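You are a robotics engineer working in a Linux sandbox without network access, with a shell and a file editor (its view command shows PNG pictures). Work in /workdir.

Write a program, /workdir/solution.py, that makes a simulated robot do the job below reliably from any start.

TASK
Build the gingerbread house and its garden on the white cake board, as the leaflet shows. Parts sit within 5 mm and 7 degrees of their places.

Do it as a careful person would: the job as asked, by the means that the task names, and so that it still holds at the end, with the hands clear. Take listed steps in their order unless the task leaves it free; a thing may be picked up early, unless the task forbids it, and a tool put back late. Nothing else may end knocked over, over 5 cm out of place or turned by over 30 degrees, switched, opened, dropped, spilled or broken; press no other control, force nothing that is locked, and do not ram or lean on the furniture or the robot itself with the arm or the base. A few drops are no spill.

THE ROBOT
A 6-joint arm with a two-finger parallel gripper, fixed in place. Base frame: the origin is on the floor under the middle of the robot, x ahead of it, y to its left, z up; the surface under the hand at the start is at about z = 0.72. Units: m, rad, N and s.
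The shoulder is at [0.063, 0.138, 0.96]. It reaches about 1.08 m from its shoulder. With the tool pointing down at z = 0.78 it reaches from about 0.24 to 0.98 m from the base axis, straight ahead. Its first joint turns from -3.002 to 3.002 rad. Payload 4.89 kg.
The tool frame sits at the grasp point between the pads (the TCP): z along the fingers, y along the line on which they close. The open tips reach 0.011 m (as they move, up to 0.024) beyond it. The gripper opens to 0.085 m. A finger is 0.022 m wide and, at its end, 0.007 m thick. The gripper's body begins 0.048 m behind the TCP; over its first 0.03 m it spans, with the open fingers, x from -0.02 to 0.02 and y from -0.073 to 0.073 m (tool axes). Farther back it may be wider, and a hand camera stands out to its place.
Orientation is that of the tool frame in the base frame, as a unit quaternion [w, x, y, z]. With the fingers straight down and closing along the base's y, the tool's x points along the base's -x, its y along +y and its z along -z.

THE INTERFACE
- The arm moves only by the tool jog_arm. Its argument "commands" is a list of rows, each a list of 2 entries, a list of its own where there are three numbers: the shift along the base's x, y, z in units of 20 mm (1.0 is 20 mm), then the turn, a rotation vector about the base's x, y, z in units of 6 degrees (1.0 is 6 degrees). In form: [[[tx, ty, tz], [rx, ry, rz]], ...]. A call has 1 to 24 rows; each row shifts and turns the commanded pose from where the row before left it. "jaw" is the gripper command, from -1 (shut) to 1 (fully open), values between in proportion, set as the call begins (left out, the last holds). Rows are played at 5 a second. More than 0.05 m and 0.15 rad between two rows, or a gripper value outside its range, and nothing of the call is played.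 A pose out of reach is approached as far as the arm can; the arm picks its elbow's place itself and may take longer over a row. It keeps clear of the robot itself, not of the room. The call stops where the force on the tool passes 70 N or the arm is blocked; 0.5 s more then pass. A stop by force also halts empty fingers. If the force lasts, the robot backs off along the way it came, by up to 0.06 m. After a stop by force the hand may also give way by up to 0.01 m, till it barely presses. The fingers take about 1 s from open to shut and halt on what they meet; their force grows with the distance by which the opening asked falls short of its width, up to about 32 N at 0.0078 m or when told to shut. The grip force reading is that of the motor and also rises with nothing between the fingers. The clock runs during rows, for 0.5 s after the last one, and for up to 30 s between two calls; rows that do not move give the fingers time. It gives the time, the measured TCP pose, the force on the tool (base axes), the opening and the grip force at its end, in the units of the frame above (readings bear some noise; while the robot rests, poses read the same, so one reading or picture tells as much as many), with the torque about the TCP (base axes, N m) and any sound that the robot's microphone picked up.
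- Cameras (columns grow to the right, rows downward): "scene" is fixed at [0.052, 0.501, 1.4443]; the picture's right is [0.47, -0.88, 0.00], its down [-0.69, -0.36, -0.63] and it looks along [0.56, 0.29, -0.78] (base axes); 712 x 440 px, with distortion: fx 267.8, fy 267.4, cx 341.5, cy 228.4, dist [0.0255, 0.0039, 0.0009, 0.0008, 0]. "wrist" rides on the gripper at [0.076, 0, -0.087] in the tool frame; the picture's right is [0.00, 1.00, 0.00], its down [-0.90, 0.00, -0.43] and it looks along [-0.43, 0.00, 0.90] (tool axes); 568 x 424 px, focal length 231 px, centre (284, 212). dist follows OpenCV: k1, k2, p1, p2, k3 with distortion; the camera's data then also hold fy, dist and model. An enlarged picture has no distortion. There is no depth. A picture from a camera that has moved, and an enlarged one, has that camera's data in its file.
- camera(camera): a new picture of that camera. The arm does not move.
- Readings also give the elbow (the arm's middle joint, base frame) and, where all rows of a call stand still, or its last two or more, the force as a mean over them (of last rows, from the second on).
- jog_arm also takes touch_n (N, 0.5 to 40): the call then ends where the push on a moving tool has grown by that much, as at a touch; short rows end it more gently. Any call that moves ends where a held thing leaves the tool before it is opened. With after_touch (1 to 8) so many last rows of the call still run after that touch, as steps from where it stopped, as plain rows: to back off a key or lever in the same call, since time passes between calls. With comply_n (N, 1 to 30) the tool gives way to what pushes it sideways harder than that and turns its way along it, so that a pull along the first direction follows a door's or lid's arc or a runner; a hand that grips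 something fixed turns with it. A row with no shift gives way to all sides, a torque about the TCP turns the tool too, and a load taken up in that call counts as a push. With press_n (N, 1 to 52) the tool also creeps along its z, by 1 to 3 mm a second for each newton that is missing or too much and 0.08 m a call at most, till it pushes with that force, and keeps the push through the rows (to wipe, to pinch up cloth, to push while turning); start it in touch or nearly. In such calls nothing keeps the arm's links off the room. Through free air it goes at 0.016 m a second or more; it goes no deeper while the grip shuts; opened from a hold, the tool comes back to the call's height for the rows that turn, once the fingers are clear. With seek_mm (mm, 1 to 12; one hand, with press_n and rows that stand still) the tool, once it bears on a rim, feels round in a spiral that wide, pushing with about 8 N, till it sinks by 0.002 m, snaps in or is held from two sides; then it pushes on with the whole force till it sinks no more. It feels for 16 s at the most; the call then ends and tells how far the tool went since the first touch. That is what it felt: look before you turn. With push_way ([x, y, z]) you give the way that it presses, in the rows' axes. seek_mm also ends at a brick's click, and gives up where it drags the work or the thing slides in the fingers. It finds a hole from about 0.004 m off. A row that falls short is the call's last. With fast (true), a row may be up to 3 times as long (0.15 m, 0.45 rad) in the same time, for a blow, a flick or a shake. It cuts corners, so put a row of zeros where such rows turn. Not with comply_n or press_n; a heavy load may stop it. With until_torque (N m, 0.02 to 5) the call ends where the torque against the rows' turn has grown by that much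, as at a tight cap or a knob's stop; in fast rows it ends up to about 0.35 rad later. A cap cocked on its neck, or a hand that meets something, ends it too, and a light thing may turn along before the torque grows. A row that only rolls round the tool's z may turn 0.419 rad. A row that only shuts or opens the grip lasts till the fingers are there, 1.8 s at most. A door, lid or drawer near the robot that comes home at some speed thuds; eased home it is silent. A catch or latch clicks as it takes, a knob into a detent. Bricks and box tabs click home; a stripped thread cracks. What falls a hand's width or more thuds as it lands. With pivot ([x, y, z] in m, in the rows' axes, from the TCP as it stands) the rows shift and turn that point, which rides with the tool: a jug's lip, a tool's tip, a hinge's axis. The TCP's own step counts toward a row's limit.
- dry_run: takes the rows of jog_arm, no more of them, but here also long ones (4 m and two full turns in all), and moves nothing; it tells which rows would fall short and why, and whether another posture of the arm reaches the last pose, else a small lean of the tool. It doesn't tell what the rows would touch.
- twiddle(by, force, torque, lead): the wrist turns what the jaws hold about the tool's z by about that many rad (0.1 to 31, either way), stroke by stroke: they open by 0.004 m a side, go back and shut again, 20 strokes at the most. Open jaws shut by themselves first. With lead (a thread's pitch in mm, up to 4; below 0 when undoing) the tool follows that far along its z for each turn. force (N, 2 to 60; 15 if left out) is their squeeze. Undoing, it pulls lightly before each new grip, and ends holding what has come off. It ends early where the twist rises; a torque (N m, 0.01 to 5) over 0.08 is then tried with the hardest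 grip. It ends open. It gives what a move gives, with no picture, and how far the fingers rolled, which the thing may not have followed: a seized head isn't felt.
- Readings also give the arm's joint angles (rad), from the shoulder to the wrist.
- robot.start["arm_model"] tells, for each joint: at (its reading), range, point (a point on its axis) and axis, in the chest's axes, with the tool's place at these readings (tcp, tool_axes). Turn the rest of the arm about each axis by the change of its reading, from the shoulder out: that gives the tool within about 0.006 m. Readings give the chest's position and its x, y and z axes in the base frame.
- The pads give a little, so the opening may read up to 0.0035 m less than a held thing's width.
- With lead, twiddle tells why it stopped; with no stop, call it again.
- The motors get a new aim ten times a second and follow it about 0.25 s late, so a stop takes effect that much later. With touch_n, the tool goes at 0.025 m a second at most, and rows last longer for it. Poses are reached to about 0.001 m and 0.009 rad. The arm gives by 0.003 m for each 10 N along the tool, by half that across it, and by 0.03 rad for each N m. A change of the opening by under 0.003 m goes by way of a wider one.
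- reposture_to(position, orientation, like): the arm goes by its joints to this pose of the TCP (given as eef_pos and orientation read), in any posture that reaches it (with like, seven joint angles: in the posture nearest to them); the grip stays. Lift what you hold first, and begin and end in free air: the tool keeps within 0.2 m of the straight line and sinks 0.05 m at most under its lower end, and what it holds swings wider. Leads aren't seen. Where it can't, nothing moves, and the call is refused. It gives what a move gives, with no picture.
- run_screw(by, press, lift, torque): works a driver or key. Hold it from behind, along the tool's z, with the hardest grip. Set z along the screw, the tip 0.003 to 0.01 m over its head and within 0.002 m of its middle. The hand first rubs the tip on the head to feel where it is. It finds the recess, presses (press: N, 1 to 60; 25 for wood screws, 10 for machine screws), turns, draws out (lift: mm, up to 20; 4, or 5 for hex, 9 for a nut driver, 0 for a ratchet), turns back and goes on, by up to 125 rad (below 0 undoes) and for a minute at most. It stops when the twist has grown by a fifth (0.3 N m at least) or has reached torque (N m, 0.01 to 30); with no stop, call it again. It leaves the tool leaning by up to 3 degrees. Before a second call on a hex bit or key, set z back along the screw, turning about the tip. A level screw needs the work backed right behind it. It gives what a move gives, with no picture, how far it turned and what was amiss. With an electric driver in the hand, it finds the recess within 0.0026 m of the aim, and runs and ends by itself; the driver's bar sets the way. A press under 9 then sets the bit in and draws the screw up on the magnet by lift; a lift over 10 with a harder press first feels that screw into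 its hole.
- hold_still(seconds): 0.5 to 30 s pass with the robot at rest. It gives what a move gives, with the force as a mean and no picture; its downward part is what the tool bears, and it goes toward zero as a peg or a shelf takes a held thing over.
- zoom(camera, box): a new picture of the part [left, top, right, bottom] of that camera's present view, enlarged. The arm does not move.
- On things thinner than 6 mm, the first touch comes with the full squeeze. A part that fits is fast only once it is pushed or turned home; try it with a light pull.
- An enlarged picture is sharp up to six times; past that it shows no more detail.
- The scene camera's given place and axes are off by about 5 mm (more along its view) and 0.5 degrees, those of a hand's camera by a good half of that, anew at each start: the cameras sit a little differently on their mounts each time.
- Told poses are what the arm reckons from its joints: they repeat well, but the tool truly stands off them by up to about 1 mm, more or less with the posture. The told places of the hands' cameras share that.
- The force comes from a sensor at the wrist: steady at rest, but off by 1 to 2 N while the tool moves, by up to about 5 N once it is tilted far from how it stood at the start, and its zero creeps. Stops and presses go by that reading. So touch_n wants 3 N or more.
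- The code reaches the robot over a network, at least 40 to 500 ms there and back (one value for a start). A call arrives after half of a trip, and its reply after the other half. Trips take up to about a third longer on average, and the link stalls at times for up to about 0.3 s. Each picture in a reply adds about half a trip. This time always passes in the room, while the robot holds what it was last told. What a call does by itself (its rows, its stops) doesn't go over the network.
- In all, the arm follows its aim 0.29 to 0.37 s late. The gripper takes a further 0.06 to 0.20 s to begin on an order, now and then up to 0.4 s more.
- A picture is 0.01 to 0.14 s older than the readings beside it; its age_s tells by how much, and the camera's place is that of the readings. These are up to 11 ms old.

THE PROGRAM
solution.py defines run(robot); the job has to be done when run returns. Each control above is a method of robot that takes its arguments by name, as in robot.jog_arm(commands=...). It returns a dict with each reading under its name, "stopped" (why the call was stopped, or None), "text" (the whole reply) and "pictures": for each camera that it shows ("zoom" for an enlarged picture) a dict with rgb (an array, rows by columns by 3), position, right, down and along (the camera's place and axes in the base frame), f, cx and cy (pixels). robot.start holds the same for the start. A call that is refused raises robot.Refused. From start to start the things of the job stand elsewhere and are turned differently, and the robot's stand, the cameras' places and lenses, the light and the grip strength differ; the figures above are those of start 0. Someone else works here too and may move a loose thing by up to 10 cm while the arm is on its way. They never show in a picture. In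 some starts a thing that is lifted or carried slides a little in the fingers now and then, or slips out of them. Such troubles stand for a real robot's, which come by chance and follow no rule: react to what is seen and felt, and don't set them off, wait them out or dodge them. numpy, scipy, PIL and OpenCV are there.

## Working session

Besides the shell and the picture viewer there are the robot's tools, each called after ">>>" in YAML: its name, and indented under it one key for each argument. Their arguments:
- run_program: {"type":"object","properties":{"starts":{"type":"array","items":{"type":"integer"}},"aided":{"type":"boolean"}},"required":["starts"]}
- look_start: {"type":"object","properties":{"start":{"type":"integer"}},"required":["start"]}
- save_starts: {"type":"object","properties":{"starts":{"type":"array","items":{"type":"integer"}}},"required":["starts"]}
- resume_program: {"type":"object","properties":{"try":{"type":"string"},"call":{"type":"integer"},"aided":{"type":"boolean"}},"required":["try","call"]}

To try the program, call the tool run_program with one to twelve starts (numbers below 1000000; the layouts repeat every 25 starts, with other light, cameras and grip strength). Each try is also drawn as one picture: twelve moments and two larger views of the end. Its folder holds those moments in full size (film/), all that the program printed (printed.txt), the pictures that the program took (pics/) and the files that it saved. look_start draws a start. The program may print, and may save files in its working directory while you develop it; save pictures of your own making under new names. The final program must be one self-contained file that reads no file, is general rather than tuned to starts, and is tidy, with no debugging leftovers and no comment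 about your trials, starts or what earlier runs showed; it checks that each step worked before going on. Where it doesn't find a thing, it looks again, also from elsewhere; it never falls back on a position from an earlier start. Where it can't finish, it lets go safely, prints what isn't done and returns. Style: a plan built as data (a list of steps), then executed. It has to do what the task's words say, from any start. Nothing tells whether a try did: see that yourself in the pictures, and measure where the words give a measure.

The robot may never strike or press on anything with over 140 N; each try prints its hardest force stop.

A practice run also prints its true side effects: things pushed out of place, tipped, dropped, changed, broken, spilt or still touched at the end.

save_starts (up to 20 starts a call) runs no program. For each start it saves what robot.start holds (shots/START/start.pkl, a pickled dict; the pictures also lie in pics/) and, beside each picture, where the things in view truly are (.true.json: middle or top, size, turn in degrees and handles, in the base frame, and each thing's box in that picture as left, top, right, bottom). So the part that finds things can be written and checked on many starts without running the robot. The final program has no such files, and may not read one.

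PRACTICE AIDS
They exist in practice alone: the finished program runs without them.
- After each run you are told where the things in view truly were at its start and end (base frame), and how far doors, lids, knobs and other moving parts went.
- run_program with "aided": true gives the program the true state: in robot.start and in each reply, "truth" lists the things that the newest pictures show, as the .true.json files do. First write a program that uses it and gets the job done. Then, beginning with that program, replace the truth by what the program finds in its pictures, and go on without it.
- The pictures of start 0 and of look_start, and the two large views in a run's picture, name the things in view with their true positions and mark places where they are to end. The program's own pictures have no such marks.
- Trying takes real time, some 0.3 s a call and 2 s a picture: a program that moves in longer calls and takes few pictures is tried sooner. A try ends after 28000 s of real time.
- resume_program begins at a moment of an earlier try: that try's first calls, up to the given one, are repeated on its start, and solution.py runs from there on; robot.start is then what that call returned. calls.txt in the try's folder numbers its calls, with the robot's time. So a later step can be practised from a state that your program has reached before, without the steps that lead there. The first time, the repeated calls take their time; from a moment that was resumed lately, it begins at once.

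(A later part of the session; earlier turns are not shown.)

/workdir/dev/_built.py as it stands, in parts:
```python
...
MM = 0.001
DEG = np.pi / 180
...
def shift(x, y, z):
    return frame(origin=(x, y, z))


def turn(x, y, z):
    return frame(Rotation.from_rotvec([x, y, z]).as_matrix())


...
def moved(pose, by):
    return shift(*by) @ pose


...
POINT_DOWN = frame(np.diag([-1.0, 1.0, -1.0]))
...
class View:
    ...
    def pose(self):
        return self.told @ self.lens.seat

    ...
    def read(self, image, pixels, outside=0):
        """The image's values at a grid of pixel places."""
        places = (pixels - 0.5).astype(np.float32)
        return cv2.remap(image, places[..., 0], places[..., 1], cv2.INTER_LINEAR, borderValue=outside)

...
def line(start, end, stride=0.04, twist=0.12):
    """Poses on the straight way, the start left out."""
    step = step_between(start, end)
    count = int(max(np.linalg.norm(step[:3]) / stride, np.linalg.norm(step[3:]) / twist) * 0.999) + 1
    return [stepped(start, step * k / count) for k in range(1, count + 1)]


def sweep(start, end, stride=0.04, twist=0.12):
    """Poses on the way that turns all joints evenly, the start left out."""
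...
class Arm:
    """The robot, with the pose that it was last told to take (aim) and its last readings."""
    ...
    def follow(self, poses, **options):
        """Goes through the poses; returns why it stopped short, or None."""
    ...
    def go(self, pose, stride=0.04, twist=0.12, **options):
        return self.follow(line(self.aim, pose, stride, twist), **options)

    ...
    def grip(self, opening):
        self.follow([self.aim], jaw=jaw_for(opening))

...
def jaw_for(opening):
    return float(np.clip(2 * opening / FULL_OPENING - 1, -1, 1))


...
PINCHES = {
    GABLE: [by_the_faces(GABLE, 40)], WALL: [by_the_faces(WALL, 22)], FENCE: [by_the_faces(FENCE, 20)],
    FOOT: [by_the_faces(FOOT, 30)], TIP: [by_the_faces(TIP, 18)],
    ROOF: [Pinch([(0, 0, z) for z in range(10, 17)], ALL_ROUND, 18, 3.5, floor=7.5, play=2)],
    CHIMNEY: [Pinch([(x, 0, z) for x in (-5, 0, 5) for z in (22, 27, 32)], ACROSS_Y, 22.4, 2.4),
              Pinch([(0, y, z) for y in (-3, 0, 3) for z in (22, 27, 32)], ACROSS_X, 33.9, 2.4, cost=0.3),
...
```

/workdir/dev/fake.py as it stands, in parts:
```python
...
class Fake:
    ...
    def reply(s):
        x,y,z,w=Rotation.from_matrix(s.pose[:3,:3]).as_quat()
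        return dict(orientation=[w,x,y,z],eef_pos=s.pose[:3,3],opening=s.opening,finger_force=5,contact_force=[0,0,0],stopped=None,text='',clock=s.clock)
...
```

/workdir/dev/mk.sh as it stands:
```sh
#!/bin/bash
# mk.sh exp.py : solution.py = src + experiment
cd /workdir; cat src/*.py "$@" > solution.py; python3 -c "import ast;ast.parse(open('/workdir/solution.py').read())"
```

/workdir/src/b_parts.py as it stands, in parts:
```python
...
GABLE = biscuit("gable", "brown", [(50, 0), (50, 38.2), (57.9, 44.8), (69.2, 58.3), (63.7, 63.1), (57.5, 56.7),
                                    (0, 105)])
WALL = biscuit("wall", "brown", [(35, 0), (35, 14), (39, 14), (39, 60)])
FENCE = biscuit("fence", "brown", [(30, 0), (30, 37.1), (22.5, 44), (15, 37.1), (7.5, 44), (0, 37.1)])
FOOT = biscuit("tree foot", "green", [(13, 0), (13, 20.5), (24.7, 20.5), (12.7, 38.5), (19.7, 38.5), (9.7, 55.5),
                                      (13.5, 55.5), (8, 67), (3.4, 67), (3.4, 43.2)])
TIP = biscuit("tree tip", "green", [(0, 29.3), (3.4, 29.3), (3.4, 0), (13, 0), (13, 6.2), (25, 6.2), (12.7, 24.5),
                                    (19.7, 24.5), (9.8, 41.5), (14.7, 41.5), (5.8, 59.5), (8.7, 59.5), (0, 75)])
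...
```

```bash
cd /workdir && cat > dev/exp10.py <<'E'


LOG=open('log.txt','w')
def log(*a):
    print(*a,file=LOG); LOG.flush()
import time
def run(robot):
    t0=time.time(); arm=Arm(robot); rng=np.random.default_rng(int(robot.start['pictures']['wrist']['rgb'].sum()))
    def hop(pose,z):
        a=moved(arm.aim,(0,0,max(0,z-arm.aim[2,3]))); b=moved(pose,(0,0,max(0,z-pose[2,3])))
        arm.follow(line(arm.aim,a)+sweep(a,b)+line(b,pose))
    arm.grip(0); log('#max',arm.squeeze); arm.grip(0.03)
    P=((TIP,.7302,.3062),(TIP,.6718,.364),(FOOT,.387,.6622),(FOOT,.3336,.6088),(GABLE,.288,.762),(GABLE,.235,.7084),(WALL,.1728,.6648),(WALL,.2574,.5796),(FENCE,.208,.5365),(FENCE,.1303,.6146))
    owed=0
    for sh,x,y in P:
        pin=PINCHES[sh][0]; g=shift(x,y,.7285)@turn(0,0,-45*DEG)@shift(0,0,pin.spots[:,2].min()-0.0026+0.0244)@POINT_DOWN
        full=(sh.high-pin.spots[:,2].min()+0.0026)/MM
        hop(moved(g,(0,0,.06)),0.92); arm.grip(14*MM); arm.go(g,0.01); owed+=28
        for rep in range(min(owed,56)):
            owed-=1
            if rep%7==0: depth=rng.choice([0.45,0.7,1.0])*full
            pre=rng.uniform(9.3,17); mm=rng.uniform(4.3,4.72); side=rng.normal()*0.4; yaw=rng.normal()*0.5
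            arm.follow([g@shift(0,side*MM,(depth-full)*MM)@turn(0,0,yaw*DEG)],jaw=jaw_for(pre*MM)); before=arm.opening; c=arm.reply['clock']; early='heard' in arm.reply['text']
            arm.grip(mm*MM); X='heard' in arm.reply['text']
            log(sh.name.replace(' ','_'),'%.2f %.2f %.2f %.2f %.1f %d %d %.2f %.1f %.2f %.2f %.2f %d'%(pre,before*1e3,mm,arm.opening*1e3,arm.squeeze,X,early,arm.reply['clock']-c,depth,depth/full,side,yaw,rep))
            if X or early: break
        arm.grip(0.02)
    hop(moved(g,(0,0,.1)),0.92); log('#end','real',time.time()-t0,'sim',arm.reply['clock'])
E
dev/mk.sh dev/exp10.py
```

```text
(no output)
```

>>> run_program:
  starts: [250,275,300,325,350,375,400,425,450,475]

```text
start 250: the program ran to its end; ended at 784 s after 549 calls; force stops 0; side effects: gb tip0 broken; gb fence0 broken; gb trunk1 broken; picture: runs/019_start250/film.png
truly, at the start (base frame, m): slotted cake board middle [0.48, 0.476, 0.729], turned -43.0 degrees; gingerbread gable middle [0.235, 0.709, 0.781], turned -45.0 degrees; gingerbread wall middle [0.172, 0.665, 0.759], turned -45.0 degrees; gingerbread roof middle [0.622, 0.259, 0.738], turned -45.0 degrees; gingerbread fence middle [0.13, 0.615, 0.751], turned -45.0 degrees; tree biscuit foot middle [0.333, 0.609, 0.762], turned -45.0 degrees; tree biscuit tip middle [0.672, 0.365, 0.766], turned -45.0 degrees; pink lollipop middle [0.837, 0.357, 0.727], turned -18.0 degrees; gingerbread gable middle [0.288, 0.762, 0.781], turned -45.0 degrees; gingerbread wall middle [0.257, 0.58, 0.759], turned -45.0 degrees; gingerbread roof middle [0.702, 0.18, 0.738], turned -45.0 degrees; gingerbread fence middle [0.208, 0.537, 0.751], turned -45.0 degrees; tree biscuit foot middle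 [0.387, 0.662, 0.762], turned -45.0 degrees; tree biscuit tip middle [0.73, 0.307, 0.766], turned -45.0 degrees; pink lollipop middle [0.812, 0.093, 0.727], turned -56.0 degrees; gingerbread chimney middle [0.879, 0.298, 0.741], turned 143.0 degrees
truly, at the end (base frame, m): slotted cake board middle [0.48, 0.476, 0.729], turned -43.0 degrees; gingerbread gable middle [0.235, 0.709, 0.781], turned -46.0 degrees; gingerbread wall middle [0.172, 0.665, 0.759], turned -45.0 degrees; gingerbread roof middle [0.622, 0.259, 0.738], turned -45.0 degrees; gingerbread fence middle [-10.253, -1.768, -59.978], turned -46.0 degrees; tree biscuit foot middle [0.334, 0.609, 0.762], turned -45.0 degrees; tree biscuit tip middle [-9.546, -2.475, -59.962], turned -44.0 degrees; pink lollipop middle [0.837, 0.357, 0.727], turned -18.0 degrees; gingerbread gable middle [0.287, 0.762, 0.781], turned -45.0 degrees; gingerbread wall middle [0.257, 0.58, 0.759], turned -45.0 degrees; gingerbread roof middle [0.702, 0.18, 0.738], turned -45.0 degrees; gingerbread fence middle [0.207, 0.538, 0.751], turned -45.0 degrees; tree biscuit foot middle [-13.788, 1.768, -59.967], turned -46.0 degrees; tree biscuit tip middle [0.73, 0.307, 0.766], turned -45.0 degrees; pink lollipop middle [0.812, 0.093, 0.727], turned -56.0 degrees; gingerbread chimney middle [0.879, 0.298, 0.741], turned 143.0 degrees

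start 275: the program ran to its end; ended at 874 s after 603 calls; force stops 0; side effects: none; picture: runs/019_start275/film.png
truly, at the start (base frame, m): slotted cake board middle [0.48, 0.476, 0.729], turned -43.0 degrees; gingerbread gable middle [0.235, 0.709, 0.781], turned -45.0 degrees; gingerbread wall middle [0.172, 0.665, 0.759], turned -45.0 degrees; gingerbread roof middle [0.622, 0.259, 0.738], turned -45.0 degrees; gingerbread fence middle [0.13, 0.615, 0.751], turned -45.0 degrees; tree biscuit foot middle [0.333, 0.609, 0.762], turned -45.0 degrees; tree biscuit tip middle [0.672, 0.365, 0.766], turned -45.0 degrees; pink lollipop middle [0.837, 0.357, 0.727], turned -18.0 degrees; gingerbread gable middle [0.288, 0.762, 0.781], turned -45.0 degrees; gingerbread wall middle [0.257, 0.58, 0.759], turned -45.0 degrees; gingerbread roof middle [0.702, 0.18, 0.738], turned -45.0 degrees; gingerbread fence middle [0.208, 0.537, 0.751], turned -45.0 degrees; tree biscuit foot middle [0.387, 0.662, 0.762], turned -45.0 degrees; tree biscuit tip middle [0.73, 0.307, 0.766], turned -45.0 degrees; pink lollipop middle [0.812, 0.093, 0.727], turned -56.0 degrees; gingerbread chimney middle [0.879, 0.298, 0.741], turned 143.0 degrees
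truly, at the end (base frame, m): slotted cake board middle [0.48, 0.476, 0.729], turned -43.0 degrees; gingerbread gable middle [0.235, 0.709, 0.781], turned -45.0 degrees; gingerbread wall middle [0.173, 0.665, 0.759], turned -46.0 degrees; gingerbread roof middle [0.622, 0.259, 0.738], turned -45.0 degrees; gingerbread fence middle [0.13, 0.616, 0.751], turned -45.0 degrees; tree biscuit foot middle [0.334, 0.61, 0.762], turned -45.0 degrees; tree biscuit tip middle [0.672, 0.365, 0.766], turned -45.0 degrees; pink lollipop middle [0.837, 0.357, 0.727], turned -18.0 degrees; gingerbread gable middle [0.288, 0.762, 0.781], turned -45.0 degrees; gingerbread wall middle [0.257, 0.58, 0.759], turned -45.0 degrees; gingerbread roof middle [0.702, 0.18, 0.738], turned -45.0 degrees; gingerbread fence middle [0.208, 0.538, 0.751], turned -46.0 degrees; tree biscuit foot middle [0.387, 0.662, 0.763], turned -45.0 degrees; tree biscuit tip middle [0.73, 0.307, 0.766], turned -45.0 degrees; pink lollipop middle [0.812, 0.093, 0.727], turned -56.0 degrees; gingerbread chimney middle [0.879, 0.298, 0.741], turned 143.0 degrees

start 300: the program ran to its end; ended at 769 s after 551 calls; force stops 0; side effects: gb gable0 broken; gb tip0 broken; gb wall1 broken; gb tip1 broken; gb fence1 broken; picture: runs/019_start300/film.png
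truly, at the start (base frame, m): slotted cake board middle [0.48, 0.476, 0.729], turned -43.0 degrees; gingerbread gable middle [0.235, 0.709, 0.781], turned -45.0 degrees; gingerbread wall middle [0.172, 0.665, 0.759], turned -45.0 degrees; gingerbread roof middle [0.622, 0.259, 0.738], turned -45.0 degrees; gingerbread fence middle [0.13, 0.615, 0.751], turned -45.0 degrees; tree biscuit foot middle [0.333, 0.609, 0.762], turned -45.0 degrees; tree biscuit tip middle [0.672, 0.365, 0.766], turned -45.0 degrees; pink lollipop middle [0.837, 0.357, 0.727], turned -18.0 degrees; gingerbread gable middle [0.288, 0.762, 0.781], turned -45.0 degrees; gingerbread wall middle [0.257, 0.58, 0.759], turned -45.0 degrees; gingerbread roof middle [0.702, 0.18, 0.738], turned -45.0 degrees; gingerbread fence middle [0.208, 0.537, 0.751], turned -45.0 degrees; tree biscuit foot middle [0.387, 0.662, 0.762], turned -45.0 degrees; tree biscuit tip middle [0.73, 0.307, 0.766], turned -45.0 degrees; pink lollipop middle [0.812, 0.093, 0.727], turned -56.0 degrees; gingerbread chimney middle [0.879, 0.298, 0.741], turned 143.0 degrees
truly, at the end (base frame, m): slotted cake board middle [0.48, 0.476, 0.729], turned -43.0 degrees; gingerbread gable middle [-6.718, -5.303, -59.948], turned -45.0 degrees; gingerbread wall middle [0.171, 0.664, 0.759], turned -45.0 degrees; gingerbread fence middle [0.128, 0.614, 0.751], turned -44.0 degrees; tree biscuit foot middle [0.333, 0.608, 0.762], turned -45.0 degrees; gingerbread gable middle [0.286, 0.76, 0.781], turned -45.0 degrees; gingerbread wall middle [0.255, 0.579, 0.759], turned -45.0 degrees; gingerbread fence middle [0.206, 0.536, 0.751], turned -44.0 degrees; tree biscuit foot middle [0.384, 0.662, 0.763], turned -44.0 degrees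; gingerbread chimney middle [0.879, 0.298, 0.741], turned 143.0 degrees; cream biscuit board middle [0.245, 0.653, 0.729], turned -45.0 degrees

start 325: the program ran to its end; ended at 842 s after 549 calls; force stops 0; side effects: gb fence0 broken; gb gable1 broken; picture: runs/019_start325/film.png
truly, at the start (base frame, m): slotted cake board middle [0.48, 0.476, 0.729], turned -43.0 degrees; gingerbread gable middle [0.235, 0.709, 0.781], turned -45.0 degrees; gingerbread wall middle [0.172, 0.665, 0.759], turned -45.0 degrees; gingerbread roof middle [0.622, 0.259, 0.738], turned -45.0 degrees; gingerbread fence middle [0.13, 0.615, 0.751], turned -45.0 degrees; tree biscuit foot middle [0.333, 0.609, 0.762], turned -45.0 degrees; tree biscuit tip middle [0.672, 0.365, 0.766], turned -45.0 degrees; pink lollipop middle [0.837, 0.357, 0.727], turned -18.0 degrees; gingerbread gable middle [0.288, 0.762, 0.781], turned -45.0 degrees; gingerbread wall middle [0.257, 0.58, 0.759], turned -45.0 degrees; gingerbread roof middle [0.702, 0.18, 0.738], turned -45.0 degrees; gingerbread fence middle [0.208, 0.537, 0.751], turned -45.0 degrees; tree biscuit foot middle [0.387, 0.662, 0.762], turned -45.0 degrees; tree biscuit tip middle [0.73, 0.307, 0.766], turned -45.0 degrees; pink lollipop middle [0.812, 0.093, 0.727], turned -56.0 degrees; gingerbread chimney middle [0.879, 0.298, 0.741], turned 143.0 degrees
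truly, at the end (base frame, m): slotted cake board middle [0.48, 0.476, 0.729], turned -43.0 degrees; gingerbread gable middle [0.234, 0.708, 0.781], turned -46.0 degrees; gingerbread wall middle [0.172, 0.664, 0.759], turned -45.0 degrees; gingerbread roof middle [0.622, 0.259, 0.738], turned -45.0 degrees; gingerbread fence middle [-10.253, -1.768, -59.978], turned -46.0 degrees; tree biscuit foot middle [0.332, 0.609, 0.762], turned -45.0 degrees; tree biscuit tip middle [0.672, 0.364, 0.766], turned -45.0 degrees; pink lollipop middle [0.837, 0.357, 0.727], turned -18.0 degrees; gingerbread gable middle [-11.667, -0.353, -59.948], turned -45.0 degrees; gingerbread wall middle [0.256, 0.579, 0.759], turned -45.0 degrees; gingerbread roof middle [0.702, 0.18, 0.738], turned -45.0 degrees; gingerbread fence middle [0.207, 0.537, 0.751], turned -46.0 degrees; tree biscuit foot middle [0.386, 0.661, 0.762], turned -46.0 degrees; tree biscuit tip middle [0.73, 0.307, 0.766], turned -45.0 degrees; pink lollipop middle [0.812, 0.093, 0.727], turned -56.0 degrees; gingerbread chimney middle [0.879, 0.298, 0.741], turned 143.0 degrees

start 350: the program ran to its end; ended at 892 s after 604 calls; force stops 0; side effects: gb wall0 broken; gb tip0 broken; picture: runs/019_start350/film.png
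truly, at the start (base frame, m): slotted cake board middle [0.48, 0.476, 0.729], turned -43.0 degrees; gingerbread gable middle [0.235, 0.709, 0.781], turned -45.0 degrees; gingerbread wall middle [0.172, 0.665, 0.759], turned -45.0 degrees; gingerbread roof middle [0.622, 0.259, 0.738], turned -45.0 degrees; gingerbread fence middle [0.13, 0.615, 0.751], turned -45.0 degrees; tree biscuit foot middle [0.333, 0.609, 0.762], turned -45.0 degrees; tree biscuit tip middle [0.672, 0.365, 0.766], turned -45.0 degrees; pink lollipop middle [0.837, 0.357, 0.727], turned -18.0 degrees; gingerbread gable middle [0.288, 0.762, 0.781], turned -45.0 degrees; gingerbread wall middle [0.257, 0.58, 0.759], turned -45.0 degrees; gingerbread roof middle [0.702, 0.18, 0.738], turned -45.0 degrees; gingerbread fence middle [0.208, 0.537, 0.751], turned -45.0 degrees; tree biscuit foot middle [0.387, 0.662, 0.762], turned -45.0 degrees; tree biscuit tip middle [0.73, 0.307, 0.766], turned -45.0 degrees; pink lollipop middle [0.812, 0.093, 0.727], turned -56.0 degrees; gingerbread chimney middle [0.879, 0.298, 0.741], turned 143.0 degrees
truly, at the end (base frame, m): slotted cake board middle [0.48, 0.476, 0.729], turned -43.0 degrees; gingerbread gable middle [0.234, 0.708, 0.781], turned -46.0 degrees; gingerbread wall middle [-7.425, -4.596, -59.97], turned -44.0 degrees; gingerbread roof middle [0.622, 0.259, 0.738], turned -45.0 degrees; gingerbread fence middle [0.13, 0.615, 0.751], turned -46.0 degrees; tree biscuit foot middle [0.333, 0.609, 0.762], turned -45.0 degrees; tree biscuit tip middle [-9.546, -2.475, -59.962], turned -46.0 degrees; pink lollipop middle [0.837, 0.357, 0.727], turned -18.0 degrees; gingerbread gable middle [0.287, 0.761, 0.781], turned -46.0 degrees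; gingerbread wall middle [0.256, 0.58, 0.759], turned -45.0 degrees; gingerbread roof middle [0.702, 0.18, 0.738], turned -45.0 degrees; gingerbread fence middle [0.208, 0.537, 0.751], turned -44.0 degrees; tree biscuit foot middle [0.387, 0.661, 0.762], turned -44.0 degrees; tree biscuit tip middle [0.73, 0.307, 0.766], turned -45.0 degrees; pink lollipop middle [0.812, 0.093, 0.727], turned -56.0 degrees; gingerbread chimney middle [0.879, 0.298, 0.741], turned 143.0 degrees

start 375: the program ran to its end; ended at 946 s after 603 calls; force stops 0; side effects: gb gable0 broken; gb gable1 broken; picture: runs/019_start375/film.png
truly, at the start (base frame, m): slotted cake board middle [0.48, 0.476, 0.729], turned -43.0 degrees; gingerbread gable middle [0.235, 0.709, 0.781], turned -45.0 degrees; gingerbread wall middle [0.172, 0.665, 0.759], turned -45.0 degrees; gingerbread roof middle [0.622, 0.259, 0.738], turned -45.0 degrees; gingerbread fence middle [0.13, 0.615, 0.751], turned -45.0 degrees; tree biscuit foot middle [0.333, 0.609, 0.762], turned -45.0 degrees; tree biscuit tip middle [0.672, 0.365, 0.766], turned -45.0 degrees; gingerbread gable middle [0.288, 0.762, 0.781], turned -45.0 degrees; gingerbread wall middle [0.257, 0.58, 0.759], turned -45.0 degrees; gingerbread roof middle [0.702, 0.18, 0.738], turned -45.0 degrees; gingerbread fence middle [0.208, 0.537, 0.751], turned -45.0 degrees; tree biscuit foot middle [0.387, 0.662, 0.762], turned -45.0 degrees; tree biscuit tip middle [0.73, 0.307, 0.766], turned -45.0 degrees; pink lollipop middle [0.812, 0.093, 0.727], turned -56.0 degrees; gingerbread chimney middle [0.879, 0.298, 0.741], turned 143.0 degrees; cream biscuit board middle [0.247, 0.654, 0.729], turned -45.0 degrees
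truly, at the end (base frame, m): slotted cake board middle [0.48, 0.476, 0.729], turned -43.0 degrees; gingerbread gable middle [-6.717, -5.303, -59.948], turned -45.0 degrees; gingerbread wall middle [0.173, 0.665, 0.759], turned -45.0 degrees; gingerbread roof middle [0.622, 0.259, 0.738], turned -45.0 degrees; gingerbread fence middle [0.131, 0.616, 0.751], turned -45.0 degrees; tree biscuit foot middle [0.334, 0.61, 0.762], turned -46.0 degrees; tree biscuit tip middle [0.666, 0.37, 0.766], turned -45.0 degrees; gingerbread gable middle [-11.667, -0.353, -59.948], turned -46.0 degrees; gingerbread wall middle [0.258, 0.581, 0.759], turned -45.0 degrees; gingerbread roof middle [0.702, 0.18, 0.738], turned -45.0 degrees; gingerbread fence middle [0.209, 0.538, 0.751], turned -45.0 degrees; tree biscuit foot middle [0.386, 0.664, 0.762], turned -45.0 degrees; tree biscuit tip middle [0.73, 0.307, 0.766], turned -45.0 degrees; pink lollipop middle [0.812, 0.093, 0.727], turned -56.0 degrees; gingerbread chimney middle [0.879, 0.298, 0.741], turned 143.0 degrees; cream biscuit board middle [0.247, 0.655, 0.729], turned -45.0 degrees

start 400: the program ran to its end; ended at 921 s after 551 calls; force stops 0; side effects: gb tip0 broken; gb wall1 broken; gb fence1 broken; picture: runs/019_start400/film.png
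truly, at the start (base frame, m): slotted cake board middle [0.48, 0.476, 0.729], turned -43.0 degrees; gingerbread gable middle [0.235, 0.709, 0.781], turned -45.0 degrees; gingerbread wall middle [0.172, 0.665, 0.759], turned -45.0 degrees; gingerbread roof middle [0.622, 0.259, 0.738], turned -45.0 degrees; gingerbread fence middle [0.13, 0.615, 0.751], turned -45.0 degrees; tree biscuit foot middle [0.333, 0.609, 0.762], turned -45.0 degrees; tree biscuit tip middle [0.672, 0.365, 0.766], turned -45.0 degrees; pink lollipop middle [0.837, 0.357, 0.727], turned -18.0 degrees; gingerbread gable middle [0.288, 0.762, 0.781], turned -45.0 degrees; gingerbread wall middle [0.257, 0.58, 0.759], turned -45.0 degrees; gingerbread roof middle [0.702, 0.18, 0.738], turned -45.0 degrees; gingerbread fence middle [0.208, 0.537, 0.751], turned -45.0 degrees; tree biscuit foot middle [0.387, 0.662, 0.762], turned -45.0 degrees; tree biscuit tip middle [0.73, 0.307, 0.766], turned -45.0 degrees; pink lollipop middle [0.812, 0.093, 0.727], turned -56.0 degrees; gingerbread chimney middle [0.879, 0.298, 0.741], turned 143.0 degrees
truly, at the end (base frame, m): slotted cake board middle [0.48, 0.476, 0.729], turned -43.0 degrees; gingerbread gable middle [0.234, 0.708, 0.781], turned -46.0 degrees; gingerbread wall middle [0.172, 0.665, 0.759], turned -46.0 degrees; gingerbread roof middle [0.622, 0.259, 0.738], turned -45.0 degrees; gingerbread fence middle [0.13, 0.614, 0.751], turned -45.0 degrees; tree biscuit foot middle [0.334, 0.609, 0.762], turned -45.0 degrees; tree biscuit tip middle [-9.546, -2.475, -59.962], turned -46.0 degrees; pink lollipop middle [0.837, 0.357, 0.727], turned -18.0 degrees; gingerbread gable middle [0.287, 0.762, 0.781], turned -45.0 degrees;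 gingerbread wall middle [-12.374, 0.354, -59.97], turned -46.0 degrees; gingerbread roof middle [0.702, 0.18, 0.738], turned -45.0 degrees; gingerbread fence middle [-15.203, 3.182, -59.978], turned -45.0 degrees; tree biscuit foot middle [0.387, 0.662, 0.763], turned -44.0 degrees; tree biscuit tip middle [0.73, 0.307, 0.766], turned -45.0 degrees; gingerbread chimney middle [0.879, 0.298, 0.741], turned 143.0 degrees; red gumdrop middle [0.959, 0.139, 0.73], turned -47.0 degrees

start 425: the program ran to its end; ended at 892 s after 604 calls; force stops 0; side effects: none; picture: runs/019_start425/film.png
truly, at the start (base frame, m): slotted cake board middle [0.48, 0.476, 0.729], turned -43.0 degrees; gingerbread gable middle [0.235, 0.709, 0.781], turned -45.0 degrees; gingerbread wall middle [0.172, 0.665, 0.759], turned -45.0 degrees; gingerbread roof middle [0.622, 0.259, 0.738], turned -45.0 degrees; gingerbread fence middle [0.13, 0.615, 0.751], turned -45.0 degrees; tree biscuit foot middle [0.333, 0.609, 0.762], turned -45.0 degrees; tree biscuit tip middle [0.672, 0.365, 0.766], turned -45.0 degrees; pink lollipop middle [0.837, 0.357, 0.727], turned -18.0 degrees; gingerbread gable middle [0.288, 0.762, 0.781], turned -45.0 degrees; gingerbread wall middle [0.257, 0.58, 0.759], turned -45.0 degrees; gingerbread roof middle [0.702, 0.18, 0.738], turned -45.0 degrees; gingerbread fence middle [0.208, 0.537, 0.751], turned -45.0 degrees; tree biscuit foot middle [0.387, 0.662, 0.762], turned -45.0 degrees; tree biscuit tip middle [0.73, 0.307, 0.766], turned -45.0 degrees; pink lollipop middle [0.812, 0.093, 0.727], turned -56.0 degrees; gingerbread chimney middle [0.879, 0.298, 0.741], turned 143.0 degrees
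truly, at the end (base frame, m): slotted cake board middle [0.48, 0.476, 0.729], turned -43.0 degrees; gingerbread gable middle [0.235, 0.708, 0.781], turned -46.0 degrees; gingerbread wall middle [0.172, 0.665, 0.759], turned -45.0 degrees; gingerbread roof middle [0.622, 0.259, 0.738], turned -45.0 degrees; gingerbread fence middle [0.13, 0.615, 0.751], turned -45.0 degrees; tree biscuit foot middle [0.333, 0.609, 0.762], turned -45.0 degrees; tree biscuit tip middle [0.672, 0.364, 0.766], turned -46.0 degrees; pink lollipop middle [0.837, 0.357, 0.727], turned -18.0 degrees; gingerbread gable middle [0.288, 0.762, 0.781], turned -45.0 degrees; gingerbread wall middle [0.257, 0.579, 0.759], turned -44.0 degrees; gingerbread roof middle [0.702, 0.18, 0.738], turned -45.0 degrees; gingerbread fence middle [0.207, 0.537, 0.751], turned -44.0 degrees; tree biscuit foot middle [0.386, 0.661, 0.763], turned -45.0 degrees; tree biscuit tip middle [0.729, 0.307, 0.766], turned -45.0 degrees; pink lollipop middle [0.812, 0.093, 0.727], turned -56.0 degrees; gingerbread chimney middle [0.879, 0.298, 0.741], turned 143.0 degrees

start 450: the program ran to its end; ended at 802 s after 603 calls; force stops 0; side effects: gb trunk1 broken; picture: runs/019_start450/film.png
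truly, at the start (base frame, m): slotted cake board middle [0.48, 0.476, 0.729], turned -43.0 degrees; gingerbread gable middle [0.235, 0.709, 0.781], turned -45.0 degrees; gingerbread wall middle [0.172, 0.665, 0.759], turned -45.0 degrees; gingerbread roof middle [0.622, 0.259, 0.738], turned -45.0 degrees; gingerbread fence middle [0.13, 0.615, 0.751], turned -45.0 degrees; tree biscuit foot middle [0.333, 0.609, 0.762], turned -45.0 degrees; tree biscuit tip middle [0.672, 0.365, 0.766], turned -45.0 degrees; pink lollipop middle [0.837, 0.357, 0.727], turned -18.0 degrees; gingerbread gable middle [0.288, 0.762, 0.781], turned -45.0 degrees; gingerbread wall middle [0.257, 0.58, 0.759], turned -45.0 degrees; gingerbread roof middle [0.702, 0.18, 0.738], turned -45.0 degrees; gingerbread fence middle [0.208, 0.537, 0.751], turned -45.0 degrees; tree biscuit foot middle [0.387, 0.662, 0.762], turned -45.0 degrees; tree biscuit tip middle [0.73, 0.307, 0.766], turned -45.0 degrees; pink lollipop middle [0.812, 0.093, 0.727], turned -56.0 degrees; gingerbread chimney middle [0.879, 0.298, 0.741], turned 143.0 degrees
truly, at the end (base frame, m): slotted cake board middle [0.48, 0.476, 0.729], turned -43.0 degrees; gingerbread gable middle [0.235, 0.709, 0.781], turned -45.0 degrees; gingerbread wall middle [0.173, 0.665, 0.759], turned -45.0 degrees; gingerbread fence middle [0.13, 0.616, 0.751], turned -44.0 degrees; tree biscuit foot middle [0.333, 0.61, 0.762], turned -45.0 degrees; gingerbread gable middle [0.287, 0.763, 0.781], turned -45.0 degrees; gingerbread wall middle [0.258, 0.58, 0.759], turned -45.0 degrees; gingerbread fence middle [0.208, 0.538, 0.751], turned -45.0 degrees; tree biscuit foot middle [-13.788, 1.768, -59.967], turned -45.0 degrees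; cream biscuit board middle [0.247, 0.654, 0.729], turned -45.0 degrees

start 475: the program ran to its end; ended at 918 s after 603 calls; force stops 0; side effects: gb trunk0 broken; gb tip1 broken; picture: runs/019_start475/film.png
truly, at the start (base frame, m): slotted cake board middle [0.48, 0.476, 0.729], turned -43.0 degrees; gingerbread gable middle [0.235, 0.709, 0.781], turned -45.0 degrees; gingerbread wall middle [0.172, 0.665, 0.759], turned -45.0 degrees; gingerbread roof middle [0.622, 0.259, 0.738], turned -45.0 degrees; gingerbread fence middle [0.13, 0.615, 0.751], turned -45.0 degrees; tree biscuit foot middle [0.333, 0.609, 0.762], turned -45.0 degrees; tree biscuit tip middle [0.672, 0.365, 0.766], turned -45.0 degrees; pink lollipop middle [0.837, 0.357, 0.727], turned -18.0 degrees; gingerbread gable middle [0.288, 0.762, 0.781], turned -45.0 degrees; gingerbread wall middle [0.257, 0.58, 0.759], turned -45.0 degrees; gingerbread roof middle [0.702, 0.18, 0.738], turned -45.0 degrees; gingerbread fence middle [0.208, 0.537, 0.751], turned -45.0 degrees; tree biscuit foot middle [0.387, 0.662, 0.762], turned -45.0 degrees; tree biscuit tip middle [0.73, 0.307, 0.766], turned -45.0 degrees; pink lollipop middle [0.812, 0.093, 0.727], turned -56.0 degrees; gingerbread chimney middle [0.879, 0.298, 0.741], turned 143.0 degrees
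truly, at the end (base frame, m): slotted cake board middle [0.48, 0.476, 0.729], turned -43.0 degrees; gingerbread gable middle [0.235, 0.709, 0.781], turned -45.0 degrees; gingerbread wall middle [0.173, 0.665, 0.759], turned -45.0 degrees; gingerbread roof middle [0.622, 0.259, 0.738], turned -45.0 degrees; gingerbread fence middle [0.131, 0.615, 0.751], turned -46.0 degrees; tree biscuit foot middle [-8.839, -3.182, -59.967], turned -45.0 degrees; tree biscuit tip middle [0.672, 0.365, 0.766], turned -44.0 degrees; pink lollipop middle [0.837, 0.357, 0.727], turned -18.0 degrees; gingerbread gable middle [0.288, 0.761, 0.781], turned -45.0 degrees; gingerbread wall middle [0.258, 0.58, 0.759], turned -45.0 degrees; gingerbread roof middle [0.702, 0.18, 0.738], turned -45.0 degrees; gingerbread fence middle [0.208, 0.538, 0.751], turned -46.0 degrees; tree biscuit foot middle [0.387, 0.663, 0.762], turned -46.0 degrees; tree biscuit tip middle [-14.496, 2.475, -59.962], turned -44.0 degrees; pink lollipop middle [0.812, 0.093, 0.727], turned -56.0 degrees; gingerbread chimney middle [0.879, 0.298, 0.741], turned 143.0 degrees
```

```bash
cd /workdir && cat > dev/t17.py <<'E'
import numpy as np,glob,sys
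A=[]
for d in sorted(glob.glob('/workdir/runs/%s_*'%sys.argv[1])):
    L=open(d+'/log.txt').read().split('\n'); mx=float(L[0].split()[1])
    rows=[l for l in L if l and l[0]!='#']
    print(d[-8:],'max',mx,'n',len(rows),'plateau %.1f'%np.median([float(l.split()[5]) for l in rows]),L[-2])
    for l in rows:
        v=[float(x) for x in l.split()[1:]]; A.append(v+[mx])
        if v[5] or v[6]: print('      ',l)
A=np.array(A); X=A[:,5]>0
for nm,c,b in (('pre',0,[9,10,11,12,13,14,15,16,17]),('ask',2,np.arange(4.3,4.73,0.06)),('depth',8,[0,10,14,18,25,30,45]),('share',9,[0,.5,.8,1.1]),('side',10,[-3,-.5,-.2,.2,.5,3]),('yaw',11,[-3,-.6,-.25,.25,.6,3]),('max',13,[0,24,27,30,40])):
    print(nm,' '.join('%g:%d/%d'%(round(lo,2),X[m].sum(),m.sum()) for lo,hi in zip(b,b[1:]) for m in [(A[:,c]>=lo)&(A[:,c]<hi)]))
E
python3 dev/t17.py 019
```

```text
start250 max 28.5 n 253 plateau 6.7 #end real 982.6575236320496 sim 784.4
       tree_tip 11.81 11.50 4.64 8.00 12.8 1 0 1.90 7.9 0.45 -0.21 -0.90 0
       tree_foot 14.83 14.50 4.47 12.00 28.7 1 0 1.80 13.3 0.45 0.63 1.08 0
       fence 13.64 13.50 4.61 8.00 13.0 1 0 2.30 8.8 0.45 -0.19 0.92 0
start275 max 29.2 n 280 plateau 6.9 #end real 1030.4940803050995 sim 874.3
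start300 max 35.3 n 254 plateau 8.3 #end real 960.0960927009583 sim 768.8
       tree_tip 12.63 12.50 4.34 10.00 28.1 1 0 1.80 17.6 1.00 0.52 0.08 0
       tree_tip 10.95 10.70 4.65 7.50 15.6 1 0 1.80 7.9 0.45 -0.28 0.53 0
       gable 12.50 12.50 4.33 3.20 37.7 1 0 1.10 39.6 1.00 -0.25 -0.37 0
       wall 12.52 12.70 4.64 6.00 42.5 1 0 1.20 9.7 0.45 -0.07 0.55 0
       fence 11.95 11.50 4.52 6.00 42.5 1 0 1.50 8.8 0.45 -0.51 -0.21 0
start325 max 34.7 n 253 plateau 8.4 #end real 1013.7880058288574 sim 842.4
       gable 9.54 9.10 4.71 3.20 38.9 1 0 2.00 39.6 1.00 0.86 -0.22 0
       fence 14.15 13.60 4.48 7.70 15.7 1 0 2.30 13.7 0.70 0.18 0.21 0
start350 max 25.7 n 280 plateau 7.3 #end real 1110.2514045238495 sim 892.4
       tree_tip 11.60 11.60 4.57 8.20 14.1 1 0 2.00 7.9 0.45 -0.06 0.72 0
       wall 13.67 13.60 4.58 4.10 0.0 1 0 1.60 21.6 1.00 -0.19 -1.00 0
start375 max 20.6 n 280 plateau 4.8 #end real 1195.9559199810028 sim 945.8
       gable 12.06 11.60 4.54 5.30 23.6 1 0 1.40 17.8 0.45 -0.70 0.60 0
       gable 12.88 12.50 4.31 3.30 19.9 1 0 1.50 39.6 1.00 0.44 0.66 0
start400 max 18.5 n 254 plateau 4.4 #end real 1102.8300676345825 sim 920.9
       tree_tip 13.92 14.50 4.35 8.30 11.3 1 0 2.30 7.9 0.45 0.00 0.70 0
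       wall 9.71 9.50 4.38 4.10 0.1 1 0 1.90 9.7 0.45 -0.08 1.09 0
       fence 12.35 12.80 4.56 8.30 9.7 1 0 2.10 19.6 1.00 0.21 0.17 0
start425 max 28.2 n 280 plateau 6.6 #end real 1032.201031923294 sim 892.0
start450 max 32.8 n 280 plateau 8.0 #end real 991.4238972663879 sim 802.4
       tree_foot 12.23 12.40 4.49 7.60 43.4 1 0 1.10 13.3 0.45 0.22 -0.57 0
start475 max 29.8 n 280 plateau 7.0 #end real 1115.314616203308 sim 917.4
       tree_tip 11.62 11.50 4.40 8.60 20.0 1 0 2.00 17.6 1.00 0.17 -0.78 0
       tree_foot 15.96 15.50 4.66 6.50 37.9 1 0 1.70 29.6 1.00 0.51 0.37 0
pre 9:2/233 10:1/333 11:4/347 12:7/356 13:3/339 14:2/372 15:1/388 16:0/323
ask 4.3:4/355 4.36:2/387 4.42:1/389 4.48:3/355 4.54:4/350 4.6:4/406 4.66:2/423
depth 0:8/539 10:3/534 14:3/517 18:2/546 25:1/359 30:3/199
share 0:11/940 0.5:1/895 0.8:8/859
side -3:2/259 -0.5:3/571 -0.2:8/1038 0.2:3/551 0.5:4/275
yaw -3:3/324 -0.6:2/520 -0.25:5/971 0.25:3/554 0.6:7/325
max 0:5/534 24:2/280 27:5/1093 30:8/787
```

```bash
cd /workdir && python3 - <<'E'
import glob
for run in ('019',):
  for d in sorted(glob.glob('runs/%s_*'%run)):
    L=[l.split() for l in open(d+'/log.txt') if l[0]!='#']
    print(d[-8:],' '.join('%s[%.1f>%.1f %.2f d%.0f s%+.1f y%+.1f %.1fs %.0fN]'%('XX' if l[6]=='1' else '',float(l[1]),float(l[2]),float(l[3]),float(l[9]),float(l[11]),float(l[12]),float(l[8]),float(l[5])) for l in L if l[-1]=='0'))
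print('exp9 first grips')
for d in sorted(glob.glob('runs/018_*')):
    L=[l.split() for l in open(d+'/log.txt') if l[0]!='#']
    out=[];n=0;owed=0;left=0
    for l in L:
        if left==0: owed+=20; left=min(owed,40); first=True
        owed-=1; left-=1
        if first: out.append('%s[%s %s]'%('XX' if l[6]=='1' else '',l[1],l[3]))
        elif l[6]=='1' and 4.25<float(l[3])<4.78: out.append('(later X %s %s)'%(l[1],l[3]))
        first=False
        if l[6]=='1': left=0
    print(d[-8:],' '.join(out))
E
```

```text
start250 [10.5>10.7 4.32 d8 s-0.1 y+0.5 1.1s 7N] XX[11.8>11.5 4.64 d8 s-0.2 y-0.9 1.9s 13N] XX[14.8>14.5 4.47 d13 s+0.6 y+1.1 1.8s 29N] [9.7>8.8 4.32 d13 s-0.1 y+0.1 1.5s 8N] [9.6>10.0 4.32 d28 s+0.3 y+0.6 1.1s 7N] [11.1>10.7 4.52 d40 s+0.5 y+0.6 1.4s 5N] [11.7>12.0 4.58 d22 s-0.1 y-0.5 1.1s 6N] [15.0>14.7 4.32 d22 s+0.0 y-0.6 1.3s 6N] [15.2>14.7 4.59 d14 s+1.2 y+0.3 1.1s 6N] XX[13.6>13.5 4.61 d9 s-0.2 y+0.9 2.3s 13N]
start275 [16.5>16.0 4.43 d18 s-0.6 y-0.5 1.4s 6N] [14.2>14.3 4.50 d8 s+0.2 y+0.5 1.2s 3N] [12.1>11.5 4.35 d21 s-0.3 y-0.5 1.4s 9N] [15.6>16.0 4.64 d13 s-0.4 y+0.2 1.2s 8N] [13.8>14.0 4.33 d40 s-0.0 y+0.3 1.4s 6N] [10.7>10.9 4.31 d28 s+0.3 y+0.6 1.9s 6N] [13.0>12.9 4.48 d15 s+0.5 y+0.3 1.2s 6N] [10.7>10.9 4.68 d10 s+0.0 y+0.1 1.2s 7N] [12.7>12.9 4.32 d20 s+0.1 y+0.3 1.1s 7N] [11.4>12.0 4.52 d9 s-0.7 y-0.5 1.2s 7N]
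start300 XX[12.6>12.5 4.34 d18 s+0.5 y+0.1 1.8s 28N] XX[10.9>10.7 4.65 d8 s-0.3 y+0.5 1.8s 16N] [10.3>10.7 4.46 d21 s-0.4 y-0.7 1.7s 12N] [16.9>16.8 4.36 d21 s-0.5 y+0.1 1.1s 8N] [16.1>16.0 4.46 d40 s-0.2 y-1.1 1.3s 7N] XX[12.5>12.5 4.33 d40 s-0.2 y-0.4 1.1s 38N] [13.8>14.0 4.36 d15 s-0.1 y-1.2 1.5s 8N] XX[12.5>12.7 4.64 d10 s-0.1 y+0.6 1.2s 42N] XX[11.9>11.5 4.52 d9 s-0.5 y-0.2 1.5s 42N] [15.3>14.7 4.55 d20 s+0.4 y+0.1 1.1s 8N]
start325 [10.4>10.9 4.41 d8 s-0.4 y+0.3 1.9s 8N] [13.3>14.0 4.44 d8 s+1.1 y+0.5 1.4s 9N] [12.9>12.9 4.59 d30 s+0.6 y+0.5 1.2s 8N] [12.9>12.9 4.45 d13 s-0.7 y+0.0 1.2s 9N] XX[9.5>9.1 4.71 d40 s+0.9 y-0.2 2.0s 39N] [14.6>14.0 4.32 d28 s+0.1 y-0.1 1.4s 8N] [14.2>14.0 4.54 d15 s+0.6 y-0.2 1.2s 8N] [14.4>14.0 4.55 d15 s+0.2 y+0.4 1.4s 8N] [10.5>10.9 4.43 d9 s+0.6 y+0.6 1.9s 13N] XX[14.2>13.6 4.48 d14 s+0.2 y+0.2 2.3s 16N]
start350 [12.5>12.9 4.57 d8 s-0.2 y+0.2 1.2s 8N] XX[11.6>11.6 4.57 d8 s-0.1 y+0.7 2.0s 14N] [9.7>8.8 4.38 d13 s+0.0 y-0.5 1.8s 7N] [11.3>11.6 4.64 d21 s+0.6 y-0.1 1.2s 9N] [9.8>9.9 4.58 d18 s-1.0 y+0.2 1.2s 8N] [14.1>14.3 4.56 d28 s-0.3 y+0.1 1.3s 3N] XX[13.7>13.6 4.58 d22 s-0.2 y-1.0 1.6s 0N] [12.5>11.9 4.63 d10 s-0.3 y-0.0 1.1s 6N] [11.1>11.2 4.59 d20 s+0.1 y+0.1 1.1s 4N] [9.4>9.9 4.62 d14 s+0.0 y+0.8 1.2s 7N]
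start375 [10.6>10.9 4.32 d12 s+1.1 y-0.5 1.3s 5N] [16.8>16.8 4.51 d8 s-0.4 y-1.1 1.5s 5N] [13.2>13.9 4.54 d30 s-0.5 y+0.9 1.3s 4N] [11.7>11.9 4.35 d30 s+0.4 y-0.0 1.3s 6N] XX[12.1>11.6 4.54 d18 s-0.7 y+0.6 1.4s 24N] XX[12.9>12.5 4.31 d40 s+0.4 y+0.7 1.5s 20N] [16.1>15.5 4.63 d15 s-0.1 y-0.2 1.4s 5N] [15.3>14.9 4.68 d10 s-0.4 y+0.1 1.5s 4N] [15.7>15.8 4.59 d9 s-0.8 y-0.1 1.7s 4N] [14.4>13.9 4.49 d14 s-0.2 y-0.8 1.2s 5N]
start400 [16.7>16.8 4.50 d12 s+0.2 y+0.3 1.4s 5N] XX[13.9>14.5 4.35 d8 s+0.0 y+0.7 2.3s 11N] [16.8>16.8 4.69 d30 s+0.1 y-0.3 1.9s 23N] [10.2>10.4 4.66 d30 s+0.1 y+0.2 1.5s 4N] [10.7>10.9 4.64 d18 s-0.7 y-0.8 2.0s 5N] [16.6>16.8 4.37 d28 s+0.5 y+0.2 1.6s 4N] [9.3>10.0 4.53 d15 s-0.2 y-0.8 1.4s 4N] XX[9.7>9.5 4.38 d10 s-0.1 y+1.1 1.9s 0N] XX[12.3>12.8 4.56 d20 s+0.2 y+0.2 2.1s 10N] [9.6>9.2 4.38 d9 s+0.0 y-0.0 1.8s 4N]
start425 [12.8>12.8 4.54 d12 s-0.5 y-0.2 1.1s 7N] [10.2>9.9 4.65 d18 s-0.1 y+0.3 1.2s 7N] [14.0>14.1 4.46 d13 s-0.2 y+0.8 1.2s 7N] [13.4>14.1 4.56 d21 s+0.1 y+0.6 1.2s 6N] [11.4>11.2 4.62 d18 s-1.2 y-0.2 1.2s 5N] [14.8>15.2 4.50 d40 s+0.3 y+0.5 1.2s 6N] [13.1>14.1 4.71 d22 s-0.7 y-1.1 1.4s 6N] [11.8>12.1 4.36 d15 s+0.3 y+0.0 1.2s 6N] [15.5>16.1 4.31 d14 s+0.3 y-0.3 1.4s 7N] [15.1>14.7 4.42 d14 s+0.7 y+0.3 1.2s 6N]
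start450 [12.6>12.0 4.57 d12 s-0.4 y-0.6 1.1s 6N] [11.9>12.0 4.62 d8 s-0.1 y-0.2 1.1s 8N] XX[12.2>12.4 4.49 d13 s+0.2 y-0.6 1.1s 43N] [12.6>12.4 4.64 d21 s+0.4 y-0.5 1.0s 4N] [10.3>9.9 4.62 d18 s+0.1 y-0.0 1.1s 8N] [16.1>16.1 4.65 d28 s+0.1 y-0.2 1.1s 9N] [13.5>14.0 4.55 d15 s-0.3 y+0.7 1.3s 7N] [14.0>14.0 4.37 d22 s+0.1 y+0.7 1.1s 8N] [13.8>14.0 4.36 d14 s+0.0 y-0.4 1.1s 8N] [11.0>10.8 4.31 d14 s-0.0 y-0.2 1.1s 8N]
start475 XX[11.6>11.5 4.40 d18 s+0.2 y-0.8 2.0s 20N] [14.9>14.8 4.69 d12 s-0.3 y-0.3 1.3s 8N] [11.8>11.9 4.39 d21 s+0.3 y+0.4 1.2s 7N] XX[16.0>15.5 4.66 d30 s+0.5 y+0.4 1.7s 38N] [12.6>13.3 4.63 d28 s+0.1 y+0.4 1.3s 6N] [9.5>10.1 4.36 d40 s-0.8 y+0.8 1.2s 7N] [16.1>15.8 4.32 d22 s-0.1 y-0.2 1.2s 7N] [14.1>14.0 4.43 d15 s+0.1 y+0.5 1.2s 7N] [11.3>10.8 4.66 d14 s+0.2 y+0.0 1.3s 7N] [14.0>14.0 4.47 d20 s-0.2 y-0.7 1.2s 8N]
exp9 first grips
start100 [22.19 5.10] [9.12 4.88] [19.41 4.69] [11.54 5.21] [22.20 4.51] [21.36 4.26] XX[19.62 4.52] [16.54 5.16] [8.97 4.16] [21.48 5.02]
start150 XX[18.73 4.08] [23.72 4.52] [23.84 4.77] [8.36 5.04] XX[11.38 4.24] XX[15.91 4.04] XX[8.94 4.12] [16.01 4.22] [14.64 4.94] [16.36 5.13]
start175 [11.22 4.00] [8.29 5.09] XX[22.61 4.94] [22.43 5.19] [8.27 3.98] [17.60 5.18] [23.52 4.09] [15.41 4.44] XX[11.68 4.06] [22.94 5.00]
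start200 [23.26 4.63] [8.32 4.29] XX[8.57 4.96] [8.66 5.23] [22.94 5.23] (later X 9.06 4.46) [9.17 4.56] XX[9.01 4.96] XX[20.30 4.14] [9.29 5.10] XX[22.68 4.37]
start225 [20.09 4.56] [16.42 5.22] XX[15.15 5.12] [8.50 5.13] XX[22.23 4.59] [11.01 4.41] [18.99 4.05] [21.71 4.09] [19.83 4.39] XX[16.58 4.93]
_start50 [8.44 4.42] [12.81 5.07] [12.82 5.22] [8.91 5.12] [13.07 5.21] XX[18.03 4.89] [22.78 4.38] [8.82 5.18] [8.61 4.06] [8.52 4.72]
```

```bash
cd /workdir && cat > dev/exp11.py <<'E'


LOG=open('log.txt','w')
def log(*a):
    print(*a,file=LOG); LOG.flush()
import time
def run(robot):
    t0=time.time(); arm=Arm(robot); rng=np.random.default_rng(int(robot.start['pictures']['wrist']['rgb'].sum()))
    def hop(pose,z):
        a=moved(arm.aim,(0,0,max(0,z-arm.aim[2,3]))); b=moved(pose,(0,0,max(0,z-pose[2,3])))
        arm.follow(line(arm.aim,a)+sweep(a,b)+line(b,pose))
    arm.grip(0); log('#max',arm.squeeze); arm.grip(0.03)
    P=((TIP,.7302,.3062),(TIP,.6718,.364),(FOOT,.387,.6622),(FOOT,.3336,.6088),(GABLE,.288,.762),(GABLE,.235,.7084),(WALL,.1728,.6648),(WALL,.2574,.5796),(FENCE,.208,.5365),(FENCE,.1303,.6146))
    for sh,x,y in P:
        pin=PINCHES[sh][0]; g=shift(x,y,.7285)@turn(0,0,-45*DEG)@shift(0,0,pin.spots[:,2].min()-0.0026+0.0244)@POINT_DOWN
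        full=(sh.high-pin.spots[:,2].min()+0.0026)/MM; g=g@shift(0,0,-0.25*full*MM)
        hop(moved(g,(0,0,.06)),0.92)
        first=rng.choice(['first_closing','first_opening'])
        if first=='first_opening': arm.grip(4.5*MM)
        arm.grip(14*MM); arm.go(g,0.01)
        for mode in [first]+list(rng.permutation(['side','seq','yaw','tilt','away']*2)):
            side=yaw=tilt=0; sign=rng.choice([-1,1])
            if mode=='side': side=sign*rng.uniform(1.2,2.5)
            if mode=='yaw': yaw=sign*rng.uniform(1,2.5)
            if mode=='tilt': tilt=sign*rng.uniform(1,2.5)
            pose=g@shift(0,side*MM,0.018)@turn(tilt*DEG,0,yaw*DEG)@shift(0,0,-0.018)
            if mode=='seq':
                arm.grip(0.02); arm.grip(0.014); arm.follow([pose],jaw=jaw_for(rng.uniform(11.3,14.5)*MM))
            elif mode=='away':
                arm.grip(0.014); arm.go(moved(g,(0,0,.06)),0.01); arm.follow([arm.aim]*20); arm.go(g,0.01)
            elif not mode.startswith('first'):
                arm.grip(0.014); arm.follow([pose])
            f0=arm.force; c=arm.reply['clock']; p0=arm.pose
            arm.grip(4.5*MM); X='heard' in arm.reply['text']
            log(sh.name.replace(' ','_'),mode,'%.2f %.1f %d %.2f %.1f %.1f %.1f Fy %.1f dy %.2f'%(arm.opening*1e3,arm.squeeze,X,arm.reply['clock']-c,side,yaw,tilt,(arm.force-f0)@g[:3,1],(arm.pose[:3,3]-g[:3,3])@g[:3,1]*1e3))
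            if X: break
        arm.grip(0.02)
    hop(moved(g,(0,0,.1)),0.92); log('#end','real',time.time()-t0,'sim',arm.reply['clock'])
E
dev/mk.sh dev/exp11.py; python3 - <<'E'
import numpy as np,glob
F=[];R=[]
for d in sorted(glob.glob('/workdir/runs/019_*')):
    L=[l.split() for l in open(d+'/log.txt') if l[0]!='#']; p=np.median([float(l[5]) for l in L])
    for l in L:
        if l[6]=='0': (F if l[-1]=='0' else R).append((float(l[5])/p,float(l[8])))
for nm,a in (('first',F),('rep',R)):
    a=np.array(a); print(nm,np.percentile(a[:,0],[0,1,5,25,50,75,95,99,100]).round(2),np.percentile(a[:,1],[5,25,50,75,95]).round(2))
E
```

```text
first [0.44 0.48 0.78 0.92 0.99 1.04 1.25 2.33 5.3 ] [1.1 1.2 1.2 1.4 1.9]
rep [0.38 0.5  0.9  0.96 1.   1.04 1.09 1.46 1.61] [1.1 1.2 1.3 1.4 1.8]
```

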